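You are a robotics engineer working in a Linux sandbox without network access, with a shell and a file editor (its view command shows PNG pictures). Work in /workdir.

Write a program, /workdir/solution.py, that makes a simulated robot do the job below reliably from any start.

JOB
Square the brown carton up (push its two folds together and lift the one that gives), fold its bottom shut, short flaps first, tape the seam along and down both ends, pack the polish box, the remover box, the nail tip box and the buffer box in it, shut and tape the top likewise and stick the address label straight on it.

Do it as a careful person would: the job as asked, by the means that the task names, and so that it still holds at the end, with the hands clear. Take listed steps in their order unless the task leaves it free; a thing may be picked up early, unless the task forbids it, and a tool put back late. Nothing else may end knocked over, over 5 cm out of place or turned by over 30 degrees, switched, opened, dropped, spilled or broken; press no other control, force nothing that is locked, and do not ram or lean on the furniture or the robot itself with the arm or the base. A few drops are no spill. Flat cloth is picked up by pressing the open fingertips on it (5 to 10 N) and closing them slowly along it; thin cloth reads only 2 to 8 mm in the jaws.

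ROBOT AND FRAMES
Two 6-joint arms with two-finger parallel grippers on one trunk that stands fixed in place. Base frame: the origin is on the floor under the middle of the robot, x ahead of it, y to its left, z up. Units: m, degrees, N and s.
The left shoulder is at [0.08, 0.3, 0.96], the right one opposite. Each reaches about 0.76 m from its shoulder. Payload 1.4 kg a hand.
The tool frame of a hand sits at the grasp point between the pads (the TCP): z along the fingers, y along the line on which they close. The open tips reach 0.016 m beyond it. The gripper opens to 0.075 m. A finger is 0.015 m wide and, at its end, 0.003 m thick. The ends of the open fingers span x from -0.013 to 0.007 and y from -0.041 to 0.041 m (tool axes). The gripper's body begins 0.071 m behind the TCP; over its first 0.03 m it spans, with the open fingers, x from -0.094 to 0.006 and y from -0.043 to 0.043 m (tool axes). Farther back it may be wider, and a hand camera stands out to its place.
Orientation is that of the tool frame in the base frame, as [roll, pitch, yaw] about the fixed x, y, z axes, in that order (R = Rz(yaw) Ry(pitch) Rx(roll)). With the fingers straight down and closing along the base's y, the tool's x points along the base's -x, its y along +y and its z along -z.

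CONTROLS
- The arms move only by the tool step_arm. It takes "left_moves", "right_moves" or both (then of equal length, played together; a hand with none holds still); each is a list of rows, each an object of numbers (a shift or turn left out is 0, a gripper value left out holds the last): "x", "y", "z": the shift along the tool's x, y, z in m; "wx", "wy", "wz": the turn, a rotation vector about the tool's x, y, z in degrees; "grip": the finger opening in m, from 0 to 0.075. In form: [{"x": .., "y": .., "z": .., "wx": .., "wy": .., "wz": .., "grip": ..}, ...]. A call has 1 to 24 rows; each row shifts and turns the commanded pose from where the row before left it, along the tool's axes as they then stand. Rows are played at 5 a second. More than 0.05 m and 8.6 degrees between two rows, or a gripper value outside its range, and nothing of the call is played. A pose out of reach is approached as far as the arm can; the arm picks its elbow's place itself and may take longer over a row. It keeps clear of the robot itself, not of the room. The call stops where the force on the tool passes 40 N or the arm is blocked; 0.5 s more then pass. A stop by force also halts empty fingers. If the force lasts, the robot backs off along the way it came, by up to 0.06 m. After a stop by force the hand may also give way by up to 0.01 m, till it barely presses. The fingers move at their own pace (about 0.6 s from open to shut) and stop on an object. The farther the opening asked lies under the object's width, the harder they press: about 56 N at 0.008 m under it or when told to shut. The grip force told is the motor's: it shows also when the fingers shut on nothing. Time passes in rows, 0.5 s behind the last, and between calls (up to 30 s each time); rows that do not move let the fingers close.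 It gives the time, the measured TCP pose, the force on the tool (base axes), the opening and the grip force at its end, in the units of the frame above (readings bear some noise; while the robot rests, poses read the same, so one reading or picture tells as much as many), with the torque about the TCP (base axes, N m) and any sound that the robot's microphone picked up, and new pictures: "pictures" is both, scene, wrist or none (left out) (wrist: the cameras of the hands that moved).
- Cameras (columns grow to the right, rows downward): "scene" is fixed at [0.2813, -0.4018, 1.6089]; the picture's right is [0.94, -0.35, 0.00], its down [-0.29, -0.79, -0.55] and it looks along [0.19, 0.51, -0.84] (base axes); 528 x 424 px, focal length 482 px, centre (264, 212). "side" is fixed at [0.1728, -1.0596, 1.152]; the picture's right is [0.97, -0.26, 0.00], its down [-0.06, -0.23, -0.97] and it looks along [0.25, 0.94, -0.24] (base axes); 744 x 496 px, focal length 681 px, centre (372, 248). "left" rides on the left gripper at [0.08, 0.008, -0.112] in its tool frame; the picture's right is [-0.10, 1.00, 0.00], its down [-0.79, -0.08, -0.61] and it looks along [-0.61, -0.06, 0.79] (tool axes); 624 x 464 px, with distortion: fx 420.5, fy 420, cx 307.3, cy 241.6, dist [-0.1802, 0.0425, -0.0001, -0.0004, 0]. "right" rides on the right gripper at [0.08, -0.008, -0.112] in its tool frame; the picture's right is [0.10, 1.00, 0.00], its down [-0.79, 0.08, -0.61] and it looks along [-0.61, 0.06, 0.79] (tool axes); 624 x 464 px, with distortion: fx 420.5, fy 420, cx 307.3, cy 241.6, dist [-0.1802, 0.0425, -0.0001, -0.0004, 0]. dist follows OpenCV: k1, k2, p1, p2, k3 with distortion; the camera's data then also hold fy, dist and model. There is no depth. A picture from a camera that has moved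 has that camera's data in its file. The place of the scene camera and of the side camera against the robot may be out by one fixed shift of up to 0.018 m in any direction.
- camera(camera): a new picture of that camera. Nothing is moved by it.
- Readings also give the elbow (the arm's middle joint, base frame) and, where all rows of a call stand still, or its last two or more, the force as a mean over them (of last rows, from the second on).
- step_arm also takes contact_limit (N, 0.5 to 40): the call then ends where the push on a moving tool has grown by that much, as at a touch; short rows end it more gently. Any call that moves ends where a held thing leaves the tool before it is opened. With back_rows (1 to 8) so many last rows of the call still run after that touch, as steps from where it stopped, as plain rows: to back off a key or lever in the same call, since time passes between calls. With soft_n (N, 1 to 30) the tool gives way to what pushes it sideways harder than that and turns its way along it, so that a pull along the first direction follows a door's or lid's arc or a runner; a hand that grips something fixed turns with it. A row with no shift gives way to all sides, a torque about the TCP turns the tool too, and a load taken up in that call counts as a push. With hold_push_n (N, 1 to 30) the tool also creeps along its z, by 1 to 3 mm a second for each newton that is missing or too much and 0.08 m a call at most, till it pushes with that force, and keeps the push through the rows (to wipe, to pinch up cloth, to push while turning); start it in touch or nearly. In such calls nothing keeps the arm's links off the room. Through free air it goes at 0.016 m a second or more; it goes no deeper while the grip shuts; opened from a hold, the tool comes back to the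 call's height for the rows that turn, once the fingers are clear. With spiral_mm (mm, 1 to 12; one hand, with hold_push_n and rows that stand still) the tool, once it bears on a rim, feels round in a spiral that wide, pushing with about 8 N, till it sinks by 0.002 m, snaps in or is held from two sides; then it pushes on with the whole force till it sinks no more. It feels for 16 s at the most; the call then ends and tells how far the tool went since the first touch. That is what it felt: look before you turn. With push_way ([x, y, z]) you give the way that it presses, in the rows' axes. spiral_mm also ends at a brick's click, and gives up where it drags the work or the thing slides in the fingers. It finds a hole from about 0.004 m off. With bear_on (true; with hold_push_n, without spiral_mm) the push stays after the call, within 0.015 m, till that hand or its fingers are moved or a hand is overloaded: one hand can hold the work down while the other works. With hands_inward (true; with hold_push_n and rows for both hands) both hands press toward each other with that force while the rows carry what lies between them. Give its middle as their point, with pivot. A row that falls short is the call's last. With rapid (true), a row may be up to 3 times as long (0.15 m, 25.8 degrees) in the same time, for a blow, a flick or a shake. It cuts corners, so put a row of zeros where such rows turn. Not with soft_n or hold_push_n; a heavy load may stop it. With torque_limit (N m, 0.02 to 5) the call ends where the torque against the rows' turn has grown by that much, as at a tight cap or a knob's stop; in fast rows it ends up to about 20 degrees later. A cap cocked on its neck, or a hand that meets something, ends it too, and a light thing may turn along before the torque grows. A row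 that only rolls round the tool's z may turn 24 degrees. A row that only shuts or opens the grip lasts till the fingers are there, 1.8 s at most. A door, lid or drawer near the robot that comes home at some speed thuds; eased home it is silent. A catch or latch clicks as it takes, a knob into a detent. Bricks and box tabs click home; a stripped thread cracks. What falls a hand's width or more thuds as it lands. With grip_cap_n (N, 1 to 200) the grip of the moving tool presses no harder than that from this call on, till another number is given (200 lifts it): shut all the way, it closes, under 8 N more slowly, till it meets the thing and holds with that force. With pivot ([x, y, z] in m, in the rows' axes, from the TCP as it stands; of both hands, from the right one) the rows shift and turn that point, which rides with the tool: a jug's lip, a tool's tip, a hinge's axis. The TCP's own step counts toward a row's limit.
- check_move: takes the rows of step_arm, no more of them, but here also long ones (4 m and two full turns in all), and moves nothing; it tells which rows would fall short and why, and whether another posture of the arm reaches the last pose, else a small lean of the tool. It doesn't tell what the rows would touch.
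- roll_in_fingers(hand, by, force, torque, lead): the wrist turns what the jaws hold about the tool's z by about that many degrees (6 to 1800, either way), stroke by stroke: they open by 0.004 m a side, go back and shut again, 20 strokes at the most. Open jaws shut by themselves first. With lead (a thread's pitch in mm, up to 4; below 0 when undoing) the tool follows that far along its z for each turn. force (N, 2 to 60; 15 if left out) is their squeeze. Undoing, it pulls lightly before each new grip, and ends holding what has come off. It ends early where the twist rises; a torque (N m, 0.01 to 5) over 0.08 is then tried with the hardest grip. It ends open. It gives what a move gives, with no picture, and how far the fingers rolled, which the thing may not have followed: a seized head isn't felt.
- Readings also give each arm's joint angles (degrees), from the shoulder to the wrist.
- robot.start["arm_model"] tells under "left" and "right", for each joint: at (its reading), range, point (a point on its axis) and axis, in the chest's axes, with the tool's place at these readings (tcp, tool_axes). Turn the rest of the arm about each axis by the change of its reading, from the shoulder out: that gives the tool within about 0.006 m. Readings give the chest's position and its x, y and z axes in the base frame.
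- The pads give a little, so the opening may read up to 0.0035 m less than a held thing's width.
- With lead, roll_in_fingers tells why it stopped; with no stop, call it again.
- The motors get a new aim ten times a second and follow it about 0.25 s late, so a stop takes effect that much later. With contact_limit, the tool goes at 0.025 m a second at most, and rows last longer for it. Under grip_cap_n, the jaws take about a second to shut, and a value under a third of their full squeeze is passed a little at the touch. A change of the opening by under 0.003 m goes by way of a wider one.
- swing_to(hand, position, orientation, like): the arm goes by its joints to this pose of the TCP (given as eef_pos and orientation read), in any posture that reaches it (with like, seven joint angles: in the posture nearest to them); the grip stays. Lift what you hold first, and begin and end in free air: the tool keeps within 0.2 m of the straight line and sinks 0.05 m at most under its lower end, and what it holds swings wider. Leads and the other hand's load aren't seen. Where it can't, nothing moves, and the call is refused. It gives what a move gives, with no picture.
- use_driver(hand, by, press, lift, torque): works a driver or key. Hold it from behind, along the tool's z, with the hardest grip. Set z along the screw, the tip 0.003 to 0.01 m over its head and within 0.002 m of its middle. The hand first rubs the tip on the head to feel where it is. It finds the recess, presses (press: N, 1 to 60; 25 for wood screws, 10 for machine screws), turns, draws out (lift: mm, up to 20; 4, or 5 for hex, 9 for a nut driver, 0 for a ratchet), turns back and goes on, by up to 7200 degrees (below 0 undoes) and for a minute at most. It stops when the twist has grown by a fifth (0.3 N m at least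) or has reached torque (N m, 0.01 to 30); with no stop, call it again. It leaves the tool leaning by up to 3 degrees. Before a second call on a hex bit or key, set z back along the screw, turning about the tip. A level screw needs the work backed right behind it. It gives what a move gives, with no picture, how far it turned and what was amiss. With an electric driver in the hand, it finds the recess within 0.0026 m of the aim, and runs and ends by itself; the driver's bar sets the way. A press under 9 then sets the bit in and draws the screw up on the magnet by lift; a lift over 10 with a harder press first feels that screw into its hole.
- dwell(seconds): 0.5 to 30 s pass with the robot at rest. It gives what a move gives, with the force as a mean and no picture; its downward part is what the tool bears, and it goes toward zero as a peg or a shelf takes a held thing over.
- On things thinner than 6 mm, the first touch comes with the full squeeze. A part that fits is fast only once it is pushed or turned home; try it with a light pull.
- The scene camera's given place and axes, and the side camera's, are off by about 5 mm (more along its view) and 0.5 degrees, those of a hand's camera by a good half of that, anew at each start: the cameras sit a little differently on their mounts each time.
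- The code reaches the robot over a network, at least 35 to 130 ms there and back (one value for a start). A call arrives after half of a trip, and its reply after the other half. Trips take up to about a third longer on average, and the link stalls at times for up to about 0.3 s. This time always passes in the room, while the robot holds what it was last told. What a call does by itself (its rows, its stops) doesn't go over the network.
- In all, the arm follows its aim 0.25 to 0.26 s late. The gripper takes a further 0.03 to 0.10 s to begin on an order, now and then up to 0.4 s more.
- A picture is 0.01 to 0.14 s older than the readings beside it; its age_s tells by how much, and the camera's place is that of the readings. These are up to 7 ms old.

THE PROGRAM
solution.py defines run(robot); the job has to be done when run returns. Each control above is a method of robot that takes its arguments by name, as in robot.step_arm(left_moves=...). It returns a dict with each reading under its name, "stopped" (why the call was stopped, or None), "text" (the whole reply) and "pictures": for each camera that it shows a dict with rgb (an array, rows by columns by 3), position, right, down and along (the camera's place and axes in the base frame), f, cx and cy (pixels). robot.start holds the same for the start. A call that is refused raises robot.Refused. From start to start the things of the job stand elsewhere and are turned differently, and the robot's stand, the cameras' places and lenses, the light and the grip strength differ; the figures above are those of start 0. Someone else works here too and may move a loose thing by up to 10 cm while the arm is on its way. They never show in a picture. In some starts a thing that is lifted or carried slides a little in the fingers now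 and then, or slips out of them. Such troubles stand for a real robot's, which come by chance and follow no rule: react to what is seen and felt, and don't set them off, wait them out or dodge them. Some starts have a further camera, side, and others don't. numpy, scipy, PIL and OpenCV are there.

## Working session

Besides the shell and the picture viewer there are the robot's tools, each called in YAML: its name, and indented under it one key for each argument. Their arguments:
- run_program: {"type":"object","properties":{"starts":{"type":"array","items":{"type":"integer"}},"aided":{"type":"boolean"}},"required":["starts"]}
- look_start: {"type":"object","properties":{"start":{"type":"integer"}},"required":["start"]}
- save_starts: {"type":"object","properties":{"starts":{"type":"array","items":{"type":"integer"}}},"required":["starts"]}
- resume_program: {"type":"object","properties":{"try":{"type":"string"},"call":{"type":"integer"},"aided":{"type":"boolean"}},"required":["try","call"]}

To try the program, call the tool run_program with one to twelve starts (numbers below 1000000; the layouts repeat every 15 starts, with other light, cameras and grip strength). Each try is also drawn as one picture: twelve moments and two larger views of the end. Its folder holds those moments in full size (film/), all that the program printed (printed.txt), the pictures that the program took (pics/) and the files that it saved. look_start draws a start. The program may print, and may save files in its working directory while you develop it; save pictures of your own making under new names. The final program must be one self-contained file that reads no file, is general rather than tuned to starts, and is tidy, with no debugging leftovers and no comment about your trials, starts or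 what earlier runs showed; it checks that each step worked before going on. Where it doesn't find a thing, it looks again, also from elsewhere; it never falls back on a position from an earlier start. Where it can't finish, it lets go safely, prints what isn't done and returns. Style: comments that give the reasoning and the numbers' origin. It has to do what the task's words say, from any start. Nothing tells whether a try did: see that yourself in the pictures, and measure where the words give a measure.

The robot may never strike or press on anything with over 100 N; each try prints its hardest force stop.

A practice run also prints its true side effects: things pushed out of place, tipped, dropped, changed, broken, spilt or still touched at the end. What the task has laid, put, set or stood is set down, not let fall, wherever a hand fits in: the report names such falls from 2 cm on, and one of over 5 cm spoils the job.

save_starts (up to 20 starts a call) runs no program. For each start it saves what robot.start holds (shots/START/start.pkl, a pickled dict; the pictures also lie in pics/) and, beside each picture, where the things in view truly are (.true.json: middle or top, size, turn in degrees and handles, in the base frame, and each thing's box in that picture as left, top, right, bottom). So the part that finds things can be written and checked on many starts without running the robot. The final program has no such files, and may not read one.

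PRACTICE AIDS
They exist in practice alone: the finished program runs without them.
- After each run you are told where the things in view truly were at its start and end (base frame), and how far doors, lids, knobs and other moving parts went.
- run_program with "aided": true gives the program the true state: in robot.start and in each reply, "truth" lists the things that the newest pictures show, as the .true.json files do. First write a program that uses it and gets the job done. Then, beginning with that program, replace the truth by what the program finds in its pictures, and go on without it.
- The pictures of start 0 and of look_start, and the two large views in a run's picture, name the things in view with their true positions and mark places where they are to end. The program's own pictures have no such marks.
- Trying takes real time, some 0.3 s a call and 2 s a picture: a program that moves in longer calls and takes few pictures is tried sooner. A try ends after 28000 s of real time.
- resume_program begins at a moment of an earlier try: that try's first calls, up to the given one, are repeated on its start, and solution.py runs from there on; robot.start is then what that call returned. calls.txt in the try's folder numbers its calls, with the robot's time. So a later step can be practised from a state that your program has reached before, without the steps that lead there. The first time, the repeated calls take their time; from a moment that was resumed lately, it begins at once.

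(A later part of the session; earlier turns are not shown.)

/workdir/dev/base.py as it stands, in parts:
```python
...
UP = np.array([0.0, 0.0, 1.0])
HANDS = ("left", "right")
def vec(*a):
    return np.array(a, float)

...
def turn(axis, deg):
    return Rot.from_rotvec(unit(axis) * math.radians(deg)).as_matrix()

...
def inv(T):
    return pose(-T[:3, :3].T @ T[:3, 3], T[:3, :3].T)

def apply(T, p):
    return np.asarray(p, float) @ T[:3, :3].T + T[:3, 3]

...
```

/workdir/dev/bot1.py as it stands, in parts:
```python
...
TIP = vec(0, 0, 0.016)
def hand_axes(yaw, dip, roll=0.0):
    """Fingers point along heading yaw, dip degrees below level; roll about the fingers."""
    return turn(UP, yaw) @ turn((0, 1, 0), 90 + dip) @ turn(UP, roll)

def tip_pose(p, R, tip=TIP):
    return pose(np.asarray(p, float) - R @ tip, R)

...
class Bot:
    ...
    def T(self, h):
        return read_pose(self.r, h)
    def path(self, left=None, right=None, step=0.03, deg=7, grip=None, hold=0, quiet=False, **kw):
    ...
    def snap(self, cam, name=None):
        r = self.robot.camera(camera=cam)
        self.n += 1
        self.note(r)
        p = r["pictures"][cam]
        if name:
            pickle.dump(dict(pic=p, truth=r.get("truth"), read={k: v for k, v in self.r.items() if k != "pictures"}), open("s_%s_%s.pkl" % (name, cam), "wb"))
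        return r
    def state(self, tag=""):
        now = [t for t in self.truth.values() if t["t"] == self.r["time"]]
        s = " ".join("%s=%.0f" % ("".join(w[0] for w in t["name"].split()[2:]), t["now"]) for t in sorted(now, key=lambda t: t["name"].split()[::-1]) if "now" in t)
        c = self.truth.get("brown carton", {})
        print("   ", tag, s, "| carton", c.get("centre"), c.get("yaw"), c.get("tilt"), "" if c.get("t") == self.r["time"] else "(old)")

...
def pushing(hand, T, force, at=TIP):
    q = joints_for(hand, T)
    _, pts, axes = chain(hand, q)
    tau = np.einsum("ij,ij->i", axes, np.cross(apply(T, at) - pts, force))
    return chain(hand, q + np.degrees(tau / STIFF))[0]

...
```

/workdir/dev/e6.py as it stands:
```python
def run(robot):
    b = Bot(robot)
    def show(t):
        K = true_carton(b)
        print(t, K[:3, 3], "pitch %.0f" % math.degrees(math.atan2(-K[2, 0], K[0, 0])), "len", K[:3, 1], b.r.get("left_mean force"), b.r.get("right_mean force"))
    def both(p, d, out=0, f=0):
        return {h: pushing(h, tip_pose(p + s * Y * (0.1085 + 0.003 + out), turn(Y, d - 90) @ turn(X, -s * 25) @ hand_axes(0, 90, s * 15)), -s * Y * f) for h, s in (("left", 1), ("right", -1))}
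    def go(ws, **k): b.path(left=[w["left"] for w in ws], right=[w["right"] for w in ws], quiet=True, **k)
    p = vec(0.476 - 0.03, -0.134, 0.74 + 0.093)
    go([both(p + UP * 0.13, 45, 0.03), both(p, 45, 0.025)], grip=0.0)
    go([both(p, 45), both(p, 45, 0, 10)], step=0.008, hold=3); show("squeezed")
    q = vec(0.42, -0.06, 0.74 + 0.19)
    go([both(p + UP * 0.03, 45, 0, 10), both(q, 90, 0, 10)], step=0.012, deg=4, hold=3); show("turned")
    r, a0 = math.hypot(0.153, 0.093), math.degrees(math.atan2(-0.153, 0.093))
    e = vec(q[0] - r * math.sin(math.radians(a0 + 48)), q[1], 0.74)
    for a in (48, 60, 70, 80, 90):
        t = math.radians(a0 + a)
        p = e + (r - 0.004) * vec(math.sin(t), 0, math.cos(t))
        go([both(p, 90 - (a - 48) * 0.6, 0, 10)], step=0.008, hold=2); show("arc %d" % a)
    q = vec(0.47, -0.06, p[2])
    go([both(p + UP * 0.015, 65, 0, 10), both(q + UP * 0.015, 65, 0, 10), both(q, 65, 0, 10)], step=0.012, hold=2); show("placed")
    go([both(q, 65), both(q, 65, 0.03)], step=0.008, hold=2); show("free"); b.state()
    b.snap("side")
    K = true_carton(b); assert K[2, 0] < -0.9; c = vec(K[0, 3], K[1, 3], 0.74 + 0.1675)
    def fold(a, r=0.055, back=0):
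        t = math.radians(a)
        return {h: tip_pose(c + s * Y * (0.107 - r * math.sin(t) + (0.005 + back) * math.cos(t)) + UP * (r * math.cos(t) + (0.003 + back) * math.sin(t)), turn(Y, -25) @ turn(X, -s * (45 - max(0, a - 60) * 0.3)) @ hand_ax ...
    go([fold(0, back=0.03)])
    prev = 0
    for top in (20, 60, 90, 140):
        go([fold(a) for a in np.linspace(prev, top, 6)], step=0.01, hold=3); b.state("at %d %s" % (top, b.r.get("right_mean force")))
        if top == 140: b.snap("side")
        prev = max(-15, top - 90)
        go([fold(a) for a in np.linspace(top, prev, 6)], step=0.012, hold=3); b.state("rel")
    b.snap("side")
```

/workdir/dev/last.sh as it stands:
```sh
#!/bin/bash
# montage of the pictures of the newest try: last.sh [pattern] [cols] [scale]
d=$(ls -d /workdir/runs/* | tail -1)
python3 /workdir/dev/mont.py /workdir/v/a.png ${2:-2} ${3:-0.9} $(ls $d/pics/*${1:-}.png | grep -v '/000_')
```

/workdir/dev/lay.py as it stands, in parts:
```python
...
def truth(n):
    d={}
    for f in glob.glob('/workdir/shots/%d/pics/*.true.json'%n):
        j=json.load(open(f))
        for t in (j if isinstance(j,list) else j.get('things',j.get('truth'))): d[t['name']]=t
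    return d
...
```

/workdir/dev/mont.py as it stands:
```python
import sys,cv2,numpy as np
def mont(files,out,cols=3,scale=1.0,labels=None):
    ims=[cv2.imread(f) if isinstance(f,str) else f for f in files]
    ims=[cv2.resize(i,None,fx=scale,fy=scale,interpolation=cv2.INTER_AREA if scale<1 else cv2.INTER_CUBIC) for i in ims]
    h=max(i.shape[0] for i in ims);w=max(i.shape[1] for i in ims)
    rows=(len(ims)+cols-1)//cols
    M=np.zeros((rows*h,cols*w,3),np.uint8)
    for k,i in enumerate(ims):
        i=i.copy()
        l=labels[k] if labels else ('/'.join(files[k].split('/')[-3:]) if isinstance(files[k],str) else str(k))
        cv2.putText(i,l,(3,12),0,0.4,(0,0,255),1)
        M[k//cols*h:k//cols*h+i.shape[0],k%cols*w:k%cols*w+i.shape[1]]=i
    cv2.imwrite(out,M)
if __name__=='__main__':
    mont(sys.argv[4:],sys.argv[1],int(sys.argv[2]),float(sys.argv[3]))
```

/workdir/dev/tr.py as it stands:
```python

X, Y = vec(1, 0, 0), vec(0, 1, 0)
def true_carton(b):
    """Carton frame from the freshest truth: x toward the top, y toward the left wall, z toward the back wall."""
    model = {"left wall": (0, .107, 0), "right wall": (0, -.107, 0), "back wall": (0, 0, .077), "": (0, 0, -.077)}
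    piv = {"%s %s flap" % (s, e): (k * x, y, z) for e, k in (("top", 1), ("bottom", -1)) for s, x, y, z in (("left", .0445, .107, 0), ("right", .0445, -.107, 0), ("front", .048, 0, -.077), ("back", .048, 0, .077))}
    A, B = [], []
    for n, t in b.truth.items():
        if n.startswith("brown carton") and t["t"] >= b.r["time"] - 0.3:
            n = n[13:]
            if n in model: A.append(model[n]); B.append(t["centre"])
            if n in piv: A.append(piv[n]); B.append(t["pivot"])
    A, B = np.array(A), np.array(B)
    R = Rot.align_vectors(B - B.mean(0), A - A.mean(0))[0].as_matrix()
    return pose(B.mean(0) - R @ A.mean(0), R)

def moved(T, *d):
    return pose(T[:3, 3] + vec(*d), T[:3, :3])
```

resume_program:
  try: "019_start0"
  call: 37
  aided: true

```text
start 0: the program crashed; ended at 87 s after 11 calls; force stops 0; side effects: none; picture: runs/023_start0/film.png
truly, at the start (base frame, m): brown carton middle [0.474, 0.01, 0.742], turned -90.0 degrees; polish box middle [0.404, 0.431, 0.763], turned -95.0 degrees; brown carton inside top [0.432, 0.01, 0.818], turned -90.0 degrees; remover box middle [0.486, 0.424, 0.765], turned -95.0 degrees; nail tip box middle [0.394, 0.309, 0.757], turned -95.0 degrees; buffer box middle [0.476, 0.302, 0.759], turned -95.0 degrees; address label middle [0.59, 0.341, 0.821], turned -95.0 degrees; brown carton front bottom flap middle [0.388, 0.01, 0.742], turned to 0.0 degrees (shut 90.0, open 0.0); brown carton left bottom flap middle [0.392, 0.04, 0.748], turned to 0.0 degrees (shut 90.0, open 0.0); brown carton back bottom flap middle [0.388, -0.14, 0.751], turned to 0.0 degrees (shut 90.0, open 0.0); brown carton right bottom flap middle [0.392, -0.17, 0.744], turned to -0.0 degrees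 (shut 90.0, open 0.0); brown carton left wall middle [0.474, 0.04, 0.748], turned to 2.0 degrees (shut 90.0, open 0.0); brown carton back wall middle [0.475, -0.14, 0.751], turned to 178.0 degrees (shut 90.0, open 0.0); brown carton right wall middle [0.475, -0.17, 0.744], turned to 2.0 degrees (shut 90.0, open 0.0); green work board middle [0.524, 0.366, 0.743], turned -95.0 degrees; brown carton left top flap middle [0.557, 0.04, 0.748], turned to 0.0 degrees (shut 90.0, open 0.0)
truly, at the end (base frame, m): brown carton middle [0.482, -0.053, 0.742], turned -89.0 degrees; polish box middle [0.404, 0.431, 0.763], turned -95.0 degrees; brown carton inside top [0.44, -0.054, 0.818], turned -89.0 degrees; remover box middle [0.486, 0.424, 0.765], turned -95.0 degrees; nail tip box middle [0.394, 0.309, 0.757], turned -95.0 degrees; buffer box middle [0.476, 0.302, 0.759], turned -95.0 degrees; address label middle [0.59, 0.341, 0.821], turned -95.0 degrees; brown carton left wall middle [0.48, 0.047, 0.819], turned to 84.5 degrees (shut 90.0, open 0.0); brown carton right wall middle [0.485, -0.167, 0.818], turned to 84.5 degrees (shut 90.0, open 0.0); brown carton right bottom flap middle [0.402, -0.169, 0.818], turned to -0.0 degrees (shut 90.0, open 0.0); brown carton left bottom flap middle [0.397, 0.045, 0.819], turned to 0.0 degrees (shut 90.0, open 0.0); brown carton left top flap middle [0.562, 0.049, 0.819], turned to 0.0 degrees (shut 90.0, open 0.0); brown carton back wall middle [0.482, -0.067, 0.895], turned to 95.5 degrees (shut 90.0, open 0.0); brown carton right top flap middle [0.567, -0.165, 0.818], turned to -0.0 degrees (shut 90.0, open 0.0); brown carton back bottom flap middle [0.396, -0.069, 0.895], turned to 0.1 degrees (shut 90.0, open 0.0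); brown carton back top flap middle [0.569, -0.065, 0.895], turned to 0.0 degrees (shut 90.0, open 0.0)
truly, parts that move: brown carton front bottom flap turns from 90 (shut) to 0 (open) degrees: 0 at the start, 0 to 0.3 on the way, 0.3 at the end; brown carton left bottom flap turns from 90 (shut) to 0 (open) degrees: 0 at the start, 0 to 0 on the way, 0 at the end; brown carton back bottom flap turns from 90 (shut) to 0 (open) degrees: 0 at the start, 0 to 0.1 on the way, 0.1 at the end; brown carton right bottom flap turns from 90 (shut) to 0 (open) degrees: -0 at the start, -0 to -0 on the way, -0 at the end; brown carton left wall turns from 90 (shut) to 0 (open) degrees: 2 at the start, 2 to 93.2 on the way, 84.5 at the end; brown carton back wall turns from 90 (shut) to 0 (open) degrees: 178 at the start, 86.8 to 178 on the way, 95.5 at the end; brown carton right wall turns from 90 (shut) to 0 (open) degrees: 2 at the start, 2 to 93.2 on the way, 84.5 at the end; brown carton left top flap turns from 90 (shut) to 0 (open) degrees: 0 at the start, 0 to 0 on the way, 0 at the end
squeezed [ 0.4759 -0.134   0.819 ] pitch 0 len [-0.0108  0.9999 -0.0022] [-0.25, 9.46, -1.03] [-0.91, -8.92, 0.93]
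turned [ 0.4313 -0.0625  0.8964] pitch 45 len [0.0163 0.9998 0.0149] [-2.16, 10.57, -1.07] [-1.69, -10.13, -0.59]
arc 48 [ 0.4304 -0.0613  0.8804] pitch 45 len [0.0071 0.9999 0.0136] [-1.07, 10.01, -0.07] [-0.02, -9.62, 2.39]
arc 60 [ 0.4706 -0.061   0.8846] pitch 38 len [0.013  0.9998 0.0171] [-0.17, 9.16, -0.25] [-1.06, -9.2, -0.88]
arc 70 [ 0.5049 -0.0622  0.8837] pitch 32 len [0.0054 0.9998 0.0197] [-2.65, 10.24, -0.99] [-1.01, -9.1, -0.5]
arc 80 [ 0.5365 -0.0618  0.8759] pitch 26 len [-0.0045  0.9999  0.0164] [-0.22, 9.11, -0.11] [-0.28, -9.11, -0.59]
arc 90 [ 0.5649 -0.0605  0.8661] pitch 20 len [-0.009   0.9999  0.0134] [-1.17, 9.94, -0.04] [0.7, -9.88, -0.37]
placed [ 0.4924 -0.0605  0.8662] pitch 20 len [-0.0025  0.9999  0.0143] [0.27, 10.46, 0.71] [-0.16, -10.5, 0.0]
free [ 0.4824 -0.061   0.8184] pitch -0 len [-0.0231  0.9994  0.0251] [1.44, -0.62, 0.02] [0.24, 0.14, -0.58]
     bbf=0 lbf=0 rbf=-0 btf=0 ltf=0 rtf=-0 bw=96 lw=84 rw=84 | carton [0.482, -0.053, 0.742] -89.0 0 
Traceback (most recent call last):
  File "solution.py", line 286, in run
    K = true_carton(b); assert K[2, 0] < -0.9; c = vec(K[0, 3], K[1, 3], 0.74 + 0.1675)
                               ^^^^^^^^^^^^^^
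AssertionError
```

```bash
cd /workdir; bash dev/last.sh "" 2 0.8
```

```text
(no output)
```

View /workdir/v/a.png

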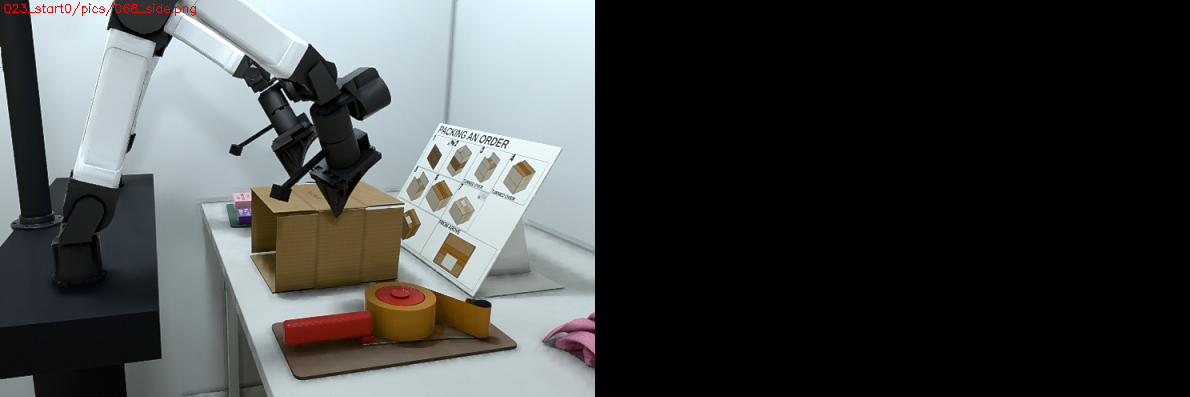

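```bash
cd /workdir; python3 - <<'EOF'
s=open('dev/e6.py').read()
a=s.index("    p = vec(0.476"); e=s.index("    b.snap(\"side\")")
s=s[:a]+'''    A, B = 0.103, 0.105
    p = vec(0.476 + 0.123 - A, -0.134, 0.74 + B)
    go([both(p + UP * 0.13, 38, 0.03), both(p, 38, 0.025)], grip=0.0)
    go([both(p, 38), both(p, 38, 0, 10)], step=0.008, hold=3); show("squeezed")
    r, a0 = math.hypot(A, B), math.degrees(math.atan2(-A, B))
    q = vec(0.41, -0.06, 0.74 + r + 0.012)
    go([both(p + UP * 0.03, 38, 0, 10), both(q, 95, 0, 10)], step=0.012, deg=4, hold=3); show("turned")
    e = vec(q[0] - r * math.sin(math.radians(a0 + 57)), q[1], 0.74)
    for a in (57, 68, 80, 90):
        t = math.radians(a0 + a)
        p = e + (r - 0.004) * vec(math.sin(t), 0, math.cos(t))
        go([both(p, 95 - (a - 57) * 0.2, 0, 10)], step=0.008, hold=2); show("arc %d" % a)
    go([both(p, 88), both(p, 88, 0.03)], step=0.008, hold=2); show("free"); b.state()
'''+s[e:]
s=s.replace("go([fold(0, back=0.03)])","go([both(p + UP * 0.03, 70, 0.05), fold(0, back=0.03)])")
open('dev/e6.py','w').write(s)
EOF
cat dev/base.py dev/cam.py dev/bot1.py dev/col.py dev/tr.py dev/e6.py > solution.py
```

```text
(no output)
```

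resume_program:
  try: "019_start0"
  call: 37
  aided: true

```text
start 0: the program crashed; ended at 83 s after 9 calls; force stops 0; side effects: none; picture: runs/024_start0/film.png
truly, at the start (base frame, m): brown carton middle [0.474, 0.01, 0.742], turned -90.0 degrees; polish box middle [0.404, 0.431, 0.763], turned -95.0 degrees; brown carton inside top [0.432, 0.01, 0.818], turned -90.0 degrees; remover box middle [0.486, 0.424, 0.765], turned -95.0 degrees; nail tip box middle [0.394, 0.309, 0.757], turned -95.0 degrees; buffer box middle [0.476, 0.302, 0.759], turned -95.0 degrees; address label middle [0.59, 0.341, 0.821], turned -95.0 degrees; brown carton front bottom flap middle [0.388, 0.01, 0.742], turned to 0.0 degrees (shut 90.0, open 0.0); brown carton left bottom flap middle [0.392, 0.04, 0.748], turned to 0.0 degrees (shut 90.0, open 0.0); brown carton back bottom flap middle [0.388, -0.14, 0.751], turned to 0.0 degrees (shut 90.0, open 0.0); brown carton right bottom flap middle [0.392, -0.17, 0.744], turned to -0.0 degrees (shut 90.0, open 0.0); brown carton left wall middle [0.474, 0.04, 0.748], turned to 2.0 degrees (shut 90.0, open 0.0); brown carton back wall middle [0.475, -0.14, 0.751], turned to 178.0 degrees (shut 90.0, open 0.0); brown carton right wall middle [0.475, -0.17, 0.744], turned to 2.0 degrees (shut 90.0, open 0.0); green work board middle [0.524, 0.366, 0.743], turned -95.0 degrees; brown carton left top flap middle [0.557, 0.04, 0.748], turned to 0.0 degrees (shut 90.0, open 0.0)
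truly, at the end (base frame, m): brown carton middle [0.455, -0.065, 0.742], turned -91.0 degrees; polish box middle [0.404, 0.431, 0.763], turned -95.0 degrees; remover box middle [0.486, 0.424, 0.765], turned -95.0 degrees; nail tip box middle [0.394, 0.309, 0.757], turned -95.0 degrees; buffer box middle [0.476, 0.302, 0.759], turned -95.0 degrees; address label middle [0.59, 0.341, 0.821], turned -95.0 degrees; brown carton right wall middle [0.454, -0.179, 0.818], turned to 84.6 degrees (shut 90.0, open 0.0); brown carton left wall middle [0.456, 0.035, 0.819], turned to 84.6 degrees (shut 90.0, open 0.0); brown carton right top flap middle [0.537, -0.179, 0.818], turned to 1.0 degrees (shut 90.0, open 0.0); brown carton left top flap middle [0.538, 0.034, 0.819], turned to 0.2 degrees (shut 90.0, open 0.0); brown carton right bottom flap middle [0.372, -0.178, 0.818], turned to -0.0 degrees (shut 90.0, open 0.0); brown carton left bottom flap middle [0.374, 0.036, 0.819], turned to 0.0 degrees (shut 90.0, open 0.0); brown carton back wall middle [0.455, -0.079, 0.895], turned to 95.4 degrees (shut 90.0, open 0.0); brown carton back top flap middle [0.541, -0.08, 0.895], turned to 0.0 degrees (shut 90.0, open 0.0); red tape gun middle [0.484, -0.354, 0.775], turned 0.0 degrees; brown carton back bottom flap middle [0.369, -0.078, 0.895], turned to 0.0 degrees (shut 90.0, open 0.0)
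truly, parts that move: brown carton front bottom flap turns from 90 (shut) to 0 (open) degrees: 0 at the start, 0 to 0 on the way, 0 at the end; brown carton left bottom flap turns from 90 (shut) to 0 (open) degrees: 0 at the start, 0 to 0 on the way, 0 at the end; brown carton back bottom flap turns from 90 (shut) to 0 (open) degrees: 0 at the start, 0 to 0 on the way, 0 at the end; brown carton right bottom flap turns from 90 (shut) to 0 (open) degrees: -0 at the start, -0 to -0 on the way, -0 at the end; brown carton left wall turns from 90 (shut) to 0 (open) degrees: 2 at the start, 2 to 93.5 on the way, 84.6 at the end; brown carton back wall turns from 90 (shut) to 0 (open) degrees: 178 at the start, 86.5 to 178 on the way, 95.4 at the end; brown carton right wall turns from 90 (shut) to 0 (open) degrees: 2 at the start, 2 to 93.5 on the way, 84.6 at the end; brown carton left top flap turns from 90 (shut) to 0 (open) degrees: 0 at the start, 0 to 0.2 on the way, 0.2 at the end
squeezed [ 0.4761 -0.1332  0.8191] pitch -0 len [-0.0073  0.9999  0.009 ] [-0.88, 8.67, -0.01] [-0.32, -8.4, 0.68]
turned [ 0.3873 -0.0618  0.8712] pitch 16 len [0.0015 0.9998 0.0191] [-2.49, 9.24, -0.71] [-1.61, -8.57, -0.56]
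arc 57 [ 0.3929 -0.0619  0.8471] pitch 5 len [-0.0006  0.9999  0.0168] [-0.62, 8.29, -0.13] [-0.01, -8.04, 0.22]
arc 68 [ 0.424  -0.0612  0.8345] pitch -5 len [0.0098 0.9999 0.0114] [-2.45, 9.32, -0.52] [-2.1, -8.52, -0.39]
arc 80 [ 0.4482 -0.0622  0.8229] pitch -1 len [0.0124 0.9997 0.0194] [-2.01, 8.63, -0.41] [-0.21, -7.59, -0.11]
arc 90 [ 0.4565 -0.0607  0.8208] pitch 3 len [ 0.0318  0.9995 -0.0091] [-2.41, 10.44, 3.26] [-3.73, -9.53, 3.96]
free [ 0.455  -0.0724  0.8185] pitch 0 len [0.0117 0.9997 0.0216] [2.72, -1.01, -0.34] [-1.37, 0.06, -0.13]
     lbf=0 rbf=-0 btf=0 ltf=0 rtf=1 bw=95 lw=85 rw=85 | carton [0.455, -0.065, 0.742] -91.0 0 
Traceback (most recent call last):
  File "solution.py", line 285, in run
    K = true_carton(b); assert K[2, 0] < -0.9; c = vec(K[0, 3], K[1, 3], 0.74 + 0.1675)
                               ^^^^^^^^^^^^^^
AssertionError
```

```bash
cd /workdir; python3 - <<'EOF'
s=open('dev/e6.py').read()
a=s.index("    A, B = 0.103"); e=s.index("    b.snap(\"side\")")
s=s[:a]+'''    A, B = 0.155, 0.075
    p = vec(0.476 + 0.123 - A, -0.132, 0.74 + B)
    go([both(p + UP * 0.13, 65, 0.03), both(p, 75, 0.025)], grip=0.0)
    go([both(p, 75), both(p, 75, 0, 10)], step=0.008, hold=3); show("squeezed")
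    b.snap("side"); b.snap("left"); b.snap("right")
    q = vec(0.42, -0.06, 0.74 + 0.19)
    go([both(p + UP * 0.04, 75, 0, 10)], step=0.012, deg=4, hold=3); show("up")
    go([both(q, 45, 0, 10)], step=0.012, deg=4, hold=3); show("45")
    go([both(q, 95, 0, 10)], step=0.012, deg=4, hold=3); show("95")
    go([both(q, 45, 0, 10)], step=0.012, deg=4, hold=3); show("45")
    go([both(q, 45, 0, 7)], step=0.012, deg=4, hold=3); show("7N")
    go([both(q, 95, 0, 7)], step=0.012, deg=4, hold=3); show("95")
    p = vec(0.46, -0.06, 0.74 + A - 0.003)
    go([both(p, 90, 0, 8)], step=0.008, hold=2); show("down")
    go([both(p, 90), both(p, 88, 0.03)], step=0.008, hold=2); show("free"); b.state()
'''+s[e:]
s=s.replace("turn(X, -s * 25) @ hand_axes(0, 90, s * 15)","turn(X, -s * 42) @ hand_axes(0, 90)")
s=s.replace('''b.r.get("left_mean force"), b.r.get("right_mean force"))''','''b.r.get("left_mean force"), apply(inv(K), [apply(b.T(h), TIP) for h in HANDS]).ravel())''')
open('dev/e6.py','w').write(s)
EOF
cat dev/base.py dev/cam.py dev/bot1.py dev/col.py dev/tr.py dev/e6.py > solution.py
```

```text
(no output)
```

resume_program:
  try: "019_start0"
  call: 37
  aided: true

```text
start 0: the program ran to its end; ended at 120 s after 25 calls; force stops 0; side effects: none; picture: runs/025_start0/film.png
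truly, at the start (base frame, m): brown carton middle [0.474, 0.01, 0.742], turned -90.0 degrees; polish box middle [0.404, 0.431, 0.763], turned -95.0 degrees; brown carton inside top [0.432, 0.01, 0.818], turned -90.0 degrees; remover box middle [0.486, 0.424, 0.765], turned -95.0 degrees; nail tip box middle [0.394, 0.309, 0.757], turned -95.0 degrees; buffer box middle [0.476, 0.302, 0.759], turned -95.0 degrees; address label middle [0.59, 0.341, 0.821], turned -95.0 degrees; brown carton front bottom flap middle [0.388, 0.01, 0.742], turned to 0.0 degrees (shut 90.0, open 0.0); brown carton left bottom flap middle [0.392, 0.04, 0.748], turned to 0.0 degrees (shut 90.0, open 0.0); brown carton back bottom flap middle [0.388, -0.14, 0.751], turned to 0.0 degrees (shut 90.0, open 0.0); brown carton right bottom flap middle [0.392, -0.17, 0.744], turned to -0.0 degrees (shut 90.0, open 0.0); brown carton left wall middle [0.474, 0.04, 0.748], turned to 2.0 degrees (shut 90.0, open 0.0); brown carton back wall middle [0.475, -0.14, 0.751], turned to 178.0 degrees (shut 90.0, open 0.0); brown carton right wall middle [0.475, -0.17, 0.744], turned to 2.0 degrees (shut 90.0, open 0.0); green work board middle [0.524, 0.366, 0.743], turned -95.0 degrees; brown carton left top flap middle [0.557, 0.04, 0.748], turned to 0.0 degrees (shut 90.0, open 0.0)
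truly, at the end (base frame, m): brown carton middle [0.279, -0.073, 0.864], turned -36.0 degrees; polish box middle [0.404, 0.431, 0.763], turned -95.0 degrees; brown carton inside top [0.324, -0.011, 0.906], turned -36.0 degrees; nail tip box middle [0.394, 0.309, 0.757], turned -95.0 degrees; buffer box middle [0.476, 0.302, 0.759], turned -95.0 degrees; address label middle [0.59, 0.341, 0.821], turned -95.0 degrees; brown carton back bottom flap middle [0.414, -0.002, 0.95], turned to 1.4 degrees (shut 90.0, open 0.0); brown carton right bottom flap middle [0.433, -0.1, 0.946], turned to 1.2 degrees (shut 90.0, open 0.0); brown carton back wall middle [0.415, -0.001, 0.864], turned to 117.0 degrees (shut 90.0, open 0.0); brown carton right wall middle [0.433, -0.1, 0.864], turned to 63.0 degrees (shut 90.0, open 0.0); brown carton front bottom flap middle [0.279, -0.074, 0.95], turned to -0.9 degrees (shut 90.0, open 0.0); brown carton left bottom flap middle [0.262, 0.025, 0.946], turned to 1.1 degrees (shut 90.0, open 0.0); brown carton right top flap middle [0.433, -0.101, 0.782], turned to -1.3 degrees (shut 90.0, open 0.0); brown carton back top flap middle [0.415, -0.002, 0.778], turned to 0.6 degrees (shut 90.0, open 0.0); brown carton left wall middle [0.261, 0.026, 0.864], turned to 63.0 degrees (shut 90.0, open 0.0); brown carton front top flap middle [0.28, -0.073, 0.778], turned to 0.3 degrees (shut 90.0, open 0.0)
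truly, parts that move: brown carton front bottom flap turns from 90 (shut) to 0 (open) degrees: 0 at the start, -0.9 to 0.3 on the way, -0.9 at the end; brown carton left bottom flap turns from 90 (shut) to 0 (open) degrees: 0 at the start, 0 to 3.8 on the way, 1.1 at the end; brown carton back bottom flap turns from 90 (shut) to 0 (open) degrees: 0 at the start, -0.4 to 1.5 on the way, 1.4 at the end; brown carton right bottom flap turns from 90 (shut) to 0 (open) degrees: -0 at the start, -0 to 4 on the way, 1.2 at the end; brown carton left wall turns from 90 (shut) to 0 (open) degrees: 2 at the start, 2 to 84.5 on the way, 63 at the end; brown carton back wall turns from 90 (shut) to 0 (open) degrees: 178 at the start, 95.5 to 178 on the way, 117 at the end; brown carton right wall turns from 90 (shut) to 0 (open) degrees: 2 at the start, 2 to 84.5 on the way, 63 at the end; brown carton left top flap turns from 90 (shut) to 0 (open) degrees: 0 at the start, 0 to 0 on the way, 0 at the end
squeezed [ 0.476  -0.1334  0.8181] pitch 1 len [-0.0162  0.9988  0.0463] [-0.75, 7.3, -0.45] [-0.0329  0.1053 -0.0042 -0.0362 -0.1047  0.0029]
up [ 0.4757 -0.1334  0.8487] pitch 16 len [0.0078 0.9989 0.0464] [0.21, 5.97, -0.96] [-0.0335  0.1045 -0.0038 -0.0358 -0.1062  0.003 ]
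45 [ 0.421  -0.0643  0.8669] pitch 90 len [-0.2849  0.9581 -0.0284] [0.98, -0.19, 0.05] [-0.0785  0.093   0.0214 -0.0686 -0.0876 -0.0372]
95 [ 0.4248 -0.06    0.864 ] pitch 90 len [-0.309  0.951 -0.   ] [-2.25, 0.56, -0.45] [-0.0771  0.0906  0.0253 -0.0799 -0.0874 -0.0362]
45 [ 0.4198 -0.0615  0.864 ] pitch 90 len [-0.3031  0.953  -0.    ] [1.28, 0.47, -0.19] [-0.0789  0.0915  0.0224 -0.0767 -0.0862 -0.0396]
7N [ 0.4198 -0.0615  0.864 ] pitch 90 len [-0.3008  0.9537 -0.    ] [-0.95, 0.35, -0.37] [-0.0757  0.0942  0.0248 -0.0751 -0.0904 -0.0379]
95 [ 0.42  -0.06   0.864] pitch 90 len [-0.3028  0.953   0.    ] [-1.87, 0.46, -0.07] [-0.0746  0.0931  0.0293 -0.077  -0.0939 -0.0316]
down [ 0.435  -0.0563  0.864 ] pitch 90 len [-0.302   0.9533 -0.0004] [-2.48, 1.07, 0.61] [-0.0412  0.081   0.0486 -0.0434 -0.1005 -0.0101]
free [ 0.4348 -0.0565  0.864 ] pitch 90 len [-0.3008  0.9537 -0.    ] [1.07, -0.21, 0.01] [-0.0266  0.1212  0.0642 -0.0281 -0.1436 -0.0205]
     bbf=0 fbf=0 lbf=1 rbf=1 ltf=0 rtf=-0 bw=118 lw=62 rw=62 | carton [0.358, -0.053, 0.864] -65.0 90 
    at 20 [1.37, -1.56, 0.65] bbf=0 fbf=0 lbf=4 rbf=4 ltf=0 rtf=-0 bw=119 lw=61 rw=61 | carton [0.358, -0.052, 0.864] -65.0 90 
    rel bbf=0 fbf=0 lbf=1 rbf=1 ltf=0 rtf=-0 bw=118 lw=62 rw=62 | carton [0.358, -0.053, 0.864] -65.0 90 
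    at 60 [0.46, -1.41, 1.17] bbf=-0 fbf=-1 lbf=1 rbf=2 ltf=0 rtf=-0 bw=148 lw=32 rw=32 | carton [0.35, -0.03, 0.864] -51.0 90 
    rel bbf=-0 fbf=-1 lbf=1 rbf=1 ltf=0 rtf=-0 bw=119 lw=61 rw=61 | carton [0.347, -0.07, 0.864] -50.0 90 
    at 90 [-1.03, -1.02, 0.12] bbf=-0 fbf=-1 lbf=1 rbf=2 btf=-1 rtf=-0 bw=149 lw=31 rw=31 | carton [0.34, -0.043, 0.864] -37.0 90 
    rel bbf=-0 fbf=-1 lbf=1 rbf=2 btf=-1 rtf=-0 bw=120 lw=60 rw=60 | carton [0.326, -0.067, 0.864] -34.0 90 
    at 140 [0.49, -0.67, 0.95] bbf=2 fbf=-1 lbf=1 rbf=1 btf=1 rtf=-1 bw=128 lw=52 rw=52 | carton [0.282, -0.073, 0.864] -28.0 90 
    rel bbf=1 fbf=-1 lbf=1 rbf=1 btf=1 ftf=0 rtf=-1 bw=117 lw=63 rw=63 | carton [0.279, -0.073, 0.864] -36.0 90
```

```bash
cd /workdir; bash dev/last.sh "" 3 0.7
```

```text
(no output)
```

View /workdir/v/a.png

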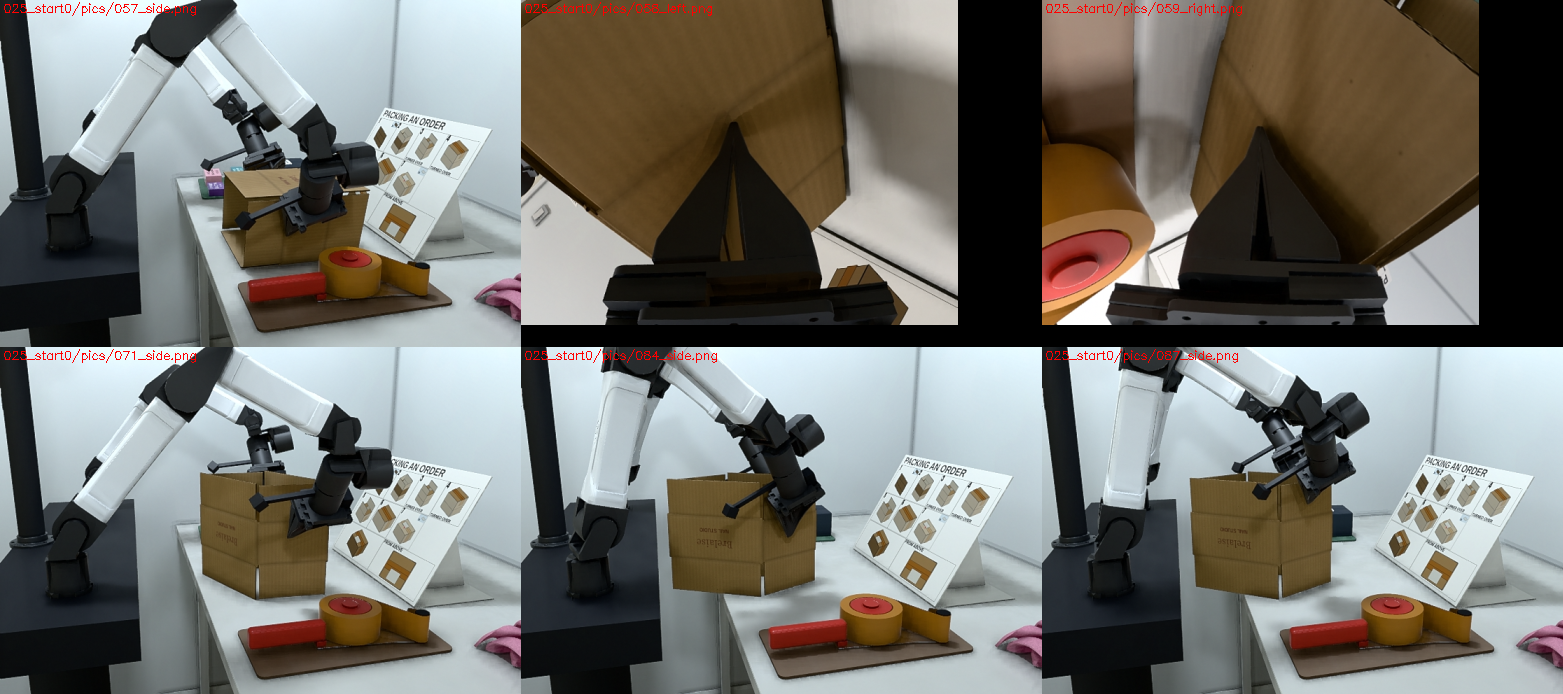

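```bash
cd /workdir
cat > dev/e6.py <<'EOF'

def run(robot):
    b = Bot(robot)
    def show(t):
        K = true_carton(b)
        w = [t["now"] for n, t in b.truth.items() if n.endswith("t wall") and t["t"] == b.r["time"]]
        print(t, K[:3, 3], "pitch %.0f" % math.degrees(math.atan2(-K[2, 0], K[0, 0])), w[:1], b.r.get("left_mean force"), apply(inv(K), [apply(b.T(h), TIP) for h in HANDS]).ravel())
    def both(p, d, out=0, f=0, a=0):
        return {h: pushing(h, tip_pose(p + s * Y * (0.1085 + 0.001 + out) - s * 0.006 * (turn(Y, a) @ UP), turn(Y, d - 90) @ turn(X, -s * 40) @ hand_axes(0, 90)), -s * Y * f) for h, s in (("left", 1), ("right", -1))}
    def go(ws, **k): b.path(left=[w["left"] for w in ws], right=[w["right"] for w in ws], quiet=True, **k)
    A, B = 0.155, 0.072
    p = vec(0.476 + 0.123 - A, -0.132, 0.74 + B)
    go([both(p + UP * 0.13, 65, 0.03), both(p, 70, 0.025)], grip=0.0)
    go([both(p, 70), both(p, 70, 0, 11)], step=0.008, hold=3); show("squeezed")
    for z, a, d in ((0.12, 20, 75), (0.16, 45, 80), (0.177, 90, 88), (0.154, 90, 88)):
        q = vec(0.44, -0.132 + 0.07 * a / 90, 0.74 + z)
        go([both(q, d, 0, 11, a)], step=0.008, deg=4, hold=3); show("up")
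    go([both(q, 88, a=90), both(q, 88, 0.03)], step=0.008, hold=2); show("free"); b.state()
    K = true_carton(b); assert K[2, 0] < -0.9
    go([both(q + UP * 0.08, 70, 0.05)])
    P = {}
    for h in HANDS:
        t = b.truth["brown carton %s bottom flap" % h]
        ax = vec(*t["axis"]); ax *= np.sign(ax[0])
        P[h] = tip_pose(vec(*t["pivot"]) + UP * 0.045, hand_axes(math.degrees(math.atan2(ax[1], ax[0])), 58))
    go([{h: moved(P[h], 0, 0, 0.05) for h in HANDS}, P], grip=0.05, step=0.015)
    go([P], grip=0.0); b.state("pinched"); print(b.r["left_gripper_width"], b.r["right_gripper_width"])
    c = vec(0.45, -0.06, 0.74 + 0.1685)
    def fold(a, w=0.0035, lean=0, r=0.045, back=0):
        t = math.radians(a)
        return {h: tip_pose(c + s * Y * (0.105 - r * math.sin(t) + (0.0035 + back) * math.cos(t)) + UP * (r * math.cos(t) + (0.0035 + back) * math.sin(t)), turn(X, -s * lean) @ hand_axes(0, 58), vec(0, s * w / 2, 0.016)) for h, s in (("left", 1), ("right", -1))}
    go([fold(0)], step=0.01, hold=2); b.state("square")
    b.snap("side")
    go([fold(10, 0.04, 5)], grip=0.04, step=0.01, hold=2); b.state("opened")
    prev = 10
    for top in (30, 60, 90, 120, 145):
        go([fold(a, 0.04, min(25, a / 2)) for a in np.linspace(prev, top, 4)], step=0.01, hold=3); b.state("at %d %s" % (top, b.r.get("right_mean force")))
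        prev = top
    b.snap("side")
    go([fold(a, 0.04, 25) for a in np.linspace(top, 60, 6)] + [fold(60, 0.04, 25, back=0.05)], step=0.012, hold=3); b.state("rel")
    b.snap("side"); b.snap("scene")
EOF
cat dev/base.py dev/cam.py dev/bot1.py dev/col.py dev/tr.py dev/e6.py > solution.py
```

```text
(no output)
```

resume_program:
  try: "019_start0"
  call: 37
  aided: true

```text
start 0: the program crashed; ended at 80 s after 7 calls; force stops 0; side effects: none; picture: runs/026_start0/film.png
truly, at the start (base frame, m): brown carton middle [0.474, 0.01, 0.742], turned -90.0 degrees; polish box middle [0.404, 0.431, 0.763], turned -95.0 degrees; brown carton inside top [0.432, 0.01, 0.818], turned -90.0 degrees; remover box middle [0.486, 0.424, 0.765], turned -95.0 degrees; nail tip box middle [0.394, 0.309, 0.757], turned -95.0 degrees; buffer box middle [0.476, 0.302, 0.759], turned -95.0 degrees; address label middle [0.59, 0.341, 0.821], turned -95.0 degrees; brown carton front bottom flap middle [0.388, 0.01, 0.742], turned to 0.0 degrees (shut 90.0, open 0.0); brown carton left bottom flap middle [0.392, 0.04, 0.748], turned to 0.0 degrees (shut 90.0, open 0.0); brown carton back bottom flap middle [0.388, -0.14, 0.751], turned to 0.0 degrees (shut 90.0, open 0.0); brown carton right bottom flap middle [0.392, -0.17, 0.744], turned to -0.0 degrees (shut 90.0, open 0.0); brown carton left wall middle [0.474, 0.04, 0.748], turned to 2.0 degrees (shut 90.0, open 0.0); brown carton back wall middle [0.475, -0.14, 0.751], turned to 178.0 degrees (shut 90.0, open 0.0); brown carton right wall middle [0.475, -0.17, 0.744], turned to 2.0 degrees (shut 90.0, open 0.0); green work board middle [0.524, 0.366, 0.743], turned -95.0 degrees; brown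 carton left top flap middle [0.557, 0.04, 0.748], turned to 0.0 degrees (shut 90.0, open 0.0)
truly, at the end (base frame, m): brown carton middle [0.385, -0.07, 0.742], turned -74.0 degrees; polish box middle [0.404, 0.431, 0.763], turned -95.0 degrees; brown carton inside top [0.345, -0.082, 0.818], turned -74.0 degrees; remover box middle [0.486, 0.424, 0.765], turned -95.0 degrees; nail tip box middle [0.394, 0.309, 0.757], turned -95.0 degrees; buffer box middle [0.476, 0.302, 0.759], turned -95.0 degrees; address label middle [0.59, 0.341, 0.821], turned -95.0 degrees; brown carton left top flap middle [0.437, 0.047, 0.818], turned to 0.0 degrees (shut 90.0, open 0.0); brown carton right wall middle [0.417, -0.181, 0.818], turned to 83.6 degrees (shut 90.0, open 0.0); brown carton right top flap middle [0.496, -0.158, 0.818], turned to -0.0 degrees (shut 90.0, open 0.0); brown carton left wall middle [0.358, 0.024, 0.818], turned to 83.6 degrees (shut 90.0, open 0.0); brown carton back wall middle [0.39, -0.086, 0.895], turned to 96.4 degrees (shut 90.0, open 0.0); brown carton right bottom flap middle [0.338, -0.204, 0.818], turned to -0.0 degrees (shut 90.0, open 0.0); brown carton back top flap middle [0.473, -0.062, 0.894], turned to 0.1 degrees (shut 90.0, open 0.0); brown carton back bottom flap middle [0.307, -0.11, 0.894], turned to 0.3 degrees (shut 90.0, open 0.0); brown carton left bottom flap middle [0.279, 0.001, 0.818], turned to 0.0 degrees (shut 90.0, open 0.0)
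truly, parts that move: brown carton front bottom flap turns from 90 (shut) to 0 (open) degrees: 0 at the start, 0 to 0.3 on the way, 0.3 at the end; brown carton left bottom flap turns from 90 (shut) to 0 (open) degrees: 0 at the start, 0 to 0 on the way, 0 at the end; brown carton back bottom flap turns from 90 (shut) to 0 (open) degrees: 0 at the start, 0 to 0.3 on the way, 0.3 at the end; brown carton right bottom flap turns from 90 (shut) to 0 (open) degrees: -0 at the start, -0 to -0 on the way, -0 at the end; brown carton left wall turns from 90 (shut) to 0 (open) degrees: 2 at the start, 2 to 90 on the way, 83.6 at the end; brown carton back wall turns from 90 (shut) to 0 (open) degrees: 178 at the start, 90 to 178 on the way, 96.4 at the end; brown carton right wall turns from 90 (shut) to 0 (open) degrees: 2 at the start, 2 to 90 on the way, 83.6 at the end; brown carton left top flap turns from 90 (shut) to 0 (open) degrees: 0 at the start, 0 to 0 on the way, 0 at the end
squeezed [ 0.476  -0.1322  0.8186] pitch -0 [87.5] [-0.45, 10.2, 0.12] [-0.0326  0.1041 -0.0108 -0.0343 -0.106   0.0019]
up [ 0.4724 -0.1166  0.8552] pitch 18 [90.0] [0.5, 8.75, -0.72] [-0.0324  0.104  -0.0097 -0.0342 -0.1066  0.0005]
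up [ 0.4681 -0.0962  0.8816] pitch 43 [90.0] [-0.32, 8.59, -1.59] [-0.0307  0.1047 -0.0105 -0.0362 -0.1064  0.0006]
up [ 0.4647 -0.061   0.8967] pitch 52 [90.0] [-1.86, 9.57, -0.55] [-0.03    0.1047 -0.0117 -0.0371 -0.1064  0.0003]
up [ 0.4643 -0.0618  0.8824] pitch 52 [87.0] [-0.72, 8.61, 1.49] [-0.028   0.1053 -0.013  -0.0283 -0.1065 -0.008 ]
free [ 0.3879 -0.0796  0.8181] pitch 0 [83.6] [-1.2, -0.16, 0.17] [ 0.0933  0.1346  0.0672  0.016  -0.1298  0.0853]
     bbf=0 lbf=0 rbf=-0 btf=0 ltf=0 rtf=-0 bw=96 lw=84 rw=84 | carton [0.385, -0.07, 0.742] -74.0 0 
Traceback (most recent call last):
  File "solution.py", line 280, in run
    K = true_carton(b); assert K[2, 0] < -0.9
                               ^^^^^^^^^^^^^^
AssertionError
```

```bash
cd /workdir; bash dev/last.sh "" 3 0.7
```

```text
ls: cannot access '/workdir/runs/026_start0/pics/*.png': No such file or directory
Traceback (most recent call last):
  File "/workdir/dev/mont.py", line 15, in <module>
    mont(sys.argv[4:],sys.argv[1],int(sys.argv[2]),float(sys.argv[3]))
    ~~~~^^^^^^^^^^^^^^^^^^^^^^^^^^^^^^^^^^^^^^^^^^^^^^^^^^^^^^^^^^^^^^
  File "/workdir/dev/mont.py", line 5, in mont
    h=max(i.shape[0] for i in ims);w=max(i.shape[1] for i in ims)
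ValueError: max() iterable argument is empty
```

View /workdir/v/a.png

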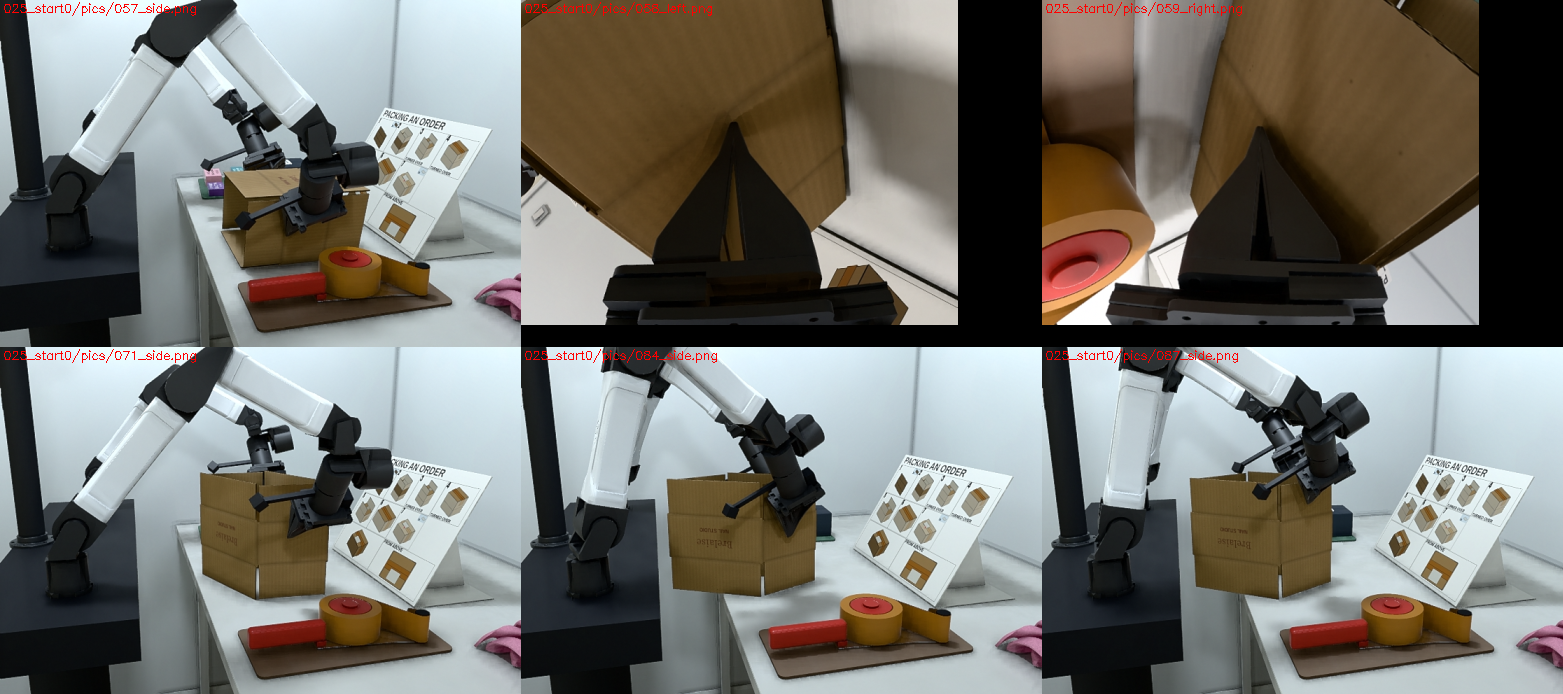

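```bash
cd /workdir; python3 - <<'EOF'
s=open('dev/e6.py').read()
a=s.index("    go([both(p + UP * 0.13"); e=s.index("    go([both(q, 88, a=90)")
s=s[:a]+'''    go([both(p + UP * 0.13, 65, 0.03), both(p, 70, 0.025)], grip=0.0)
    go([both(p, 70), both(p, 70, 0, 11)], step=0.008, hold=3); show("squeezed")
    q = vec(0.44, -0.062, 0.74 + 0.18)
    go([both(p + UP * 0.03, 70, 0, 11), both(q, 43, 0, 11, 45)], step=0.01, deg=4, hold=3); show("up")
    go([dict(both(q, 43, 0, 11, 70), right=both(q, 88, 0, 11, 70)["right"])], step=0.008, deg=4, hold=3); show("right")
    go([both(q, 88, 0, 11, 90)], step=0.008, deg=4, hold=3); show("left")
    q[2] = 0.74 + 0.154
    go([both(q, 88, 0, 11, 90)], step=0.008, deg=4, hold=3); show("down")
'''+s[e:]
open('dev/e6.py','w').write(s)
EOF
cat dev/base.py dev/cam.py dev/bot1.py dev/col.py dev/tr.py dev/e6.py > solution.py
```

```text
(no output)
```

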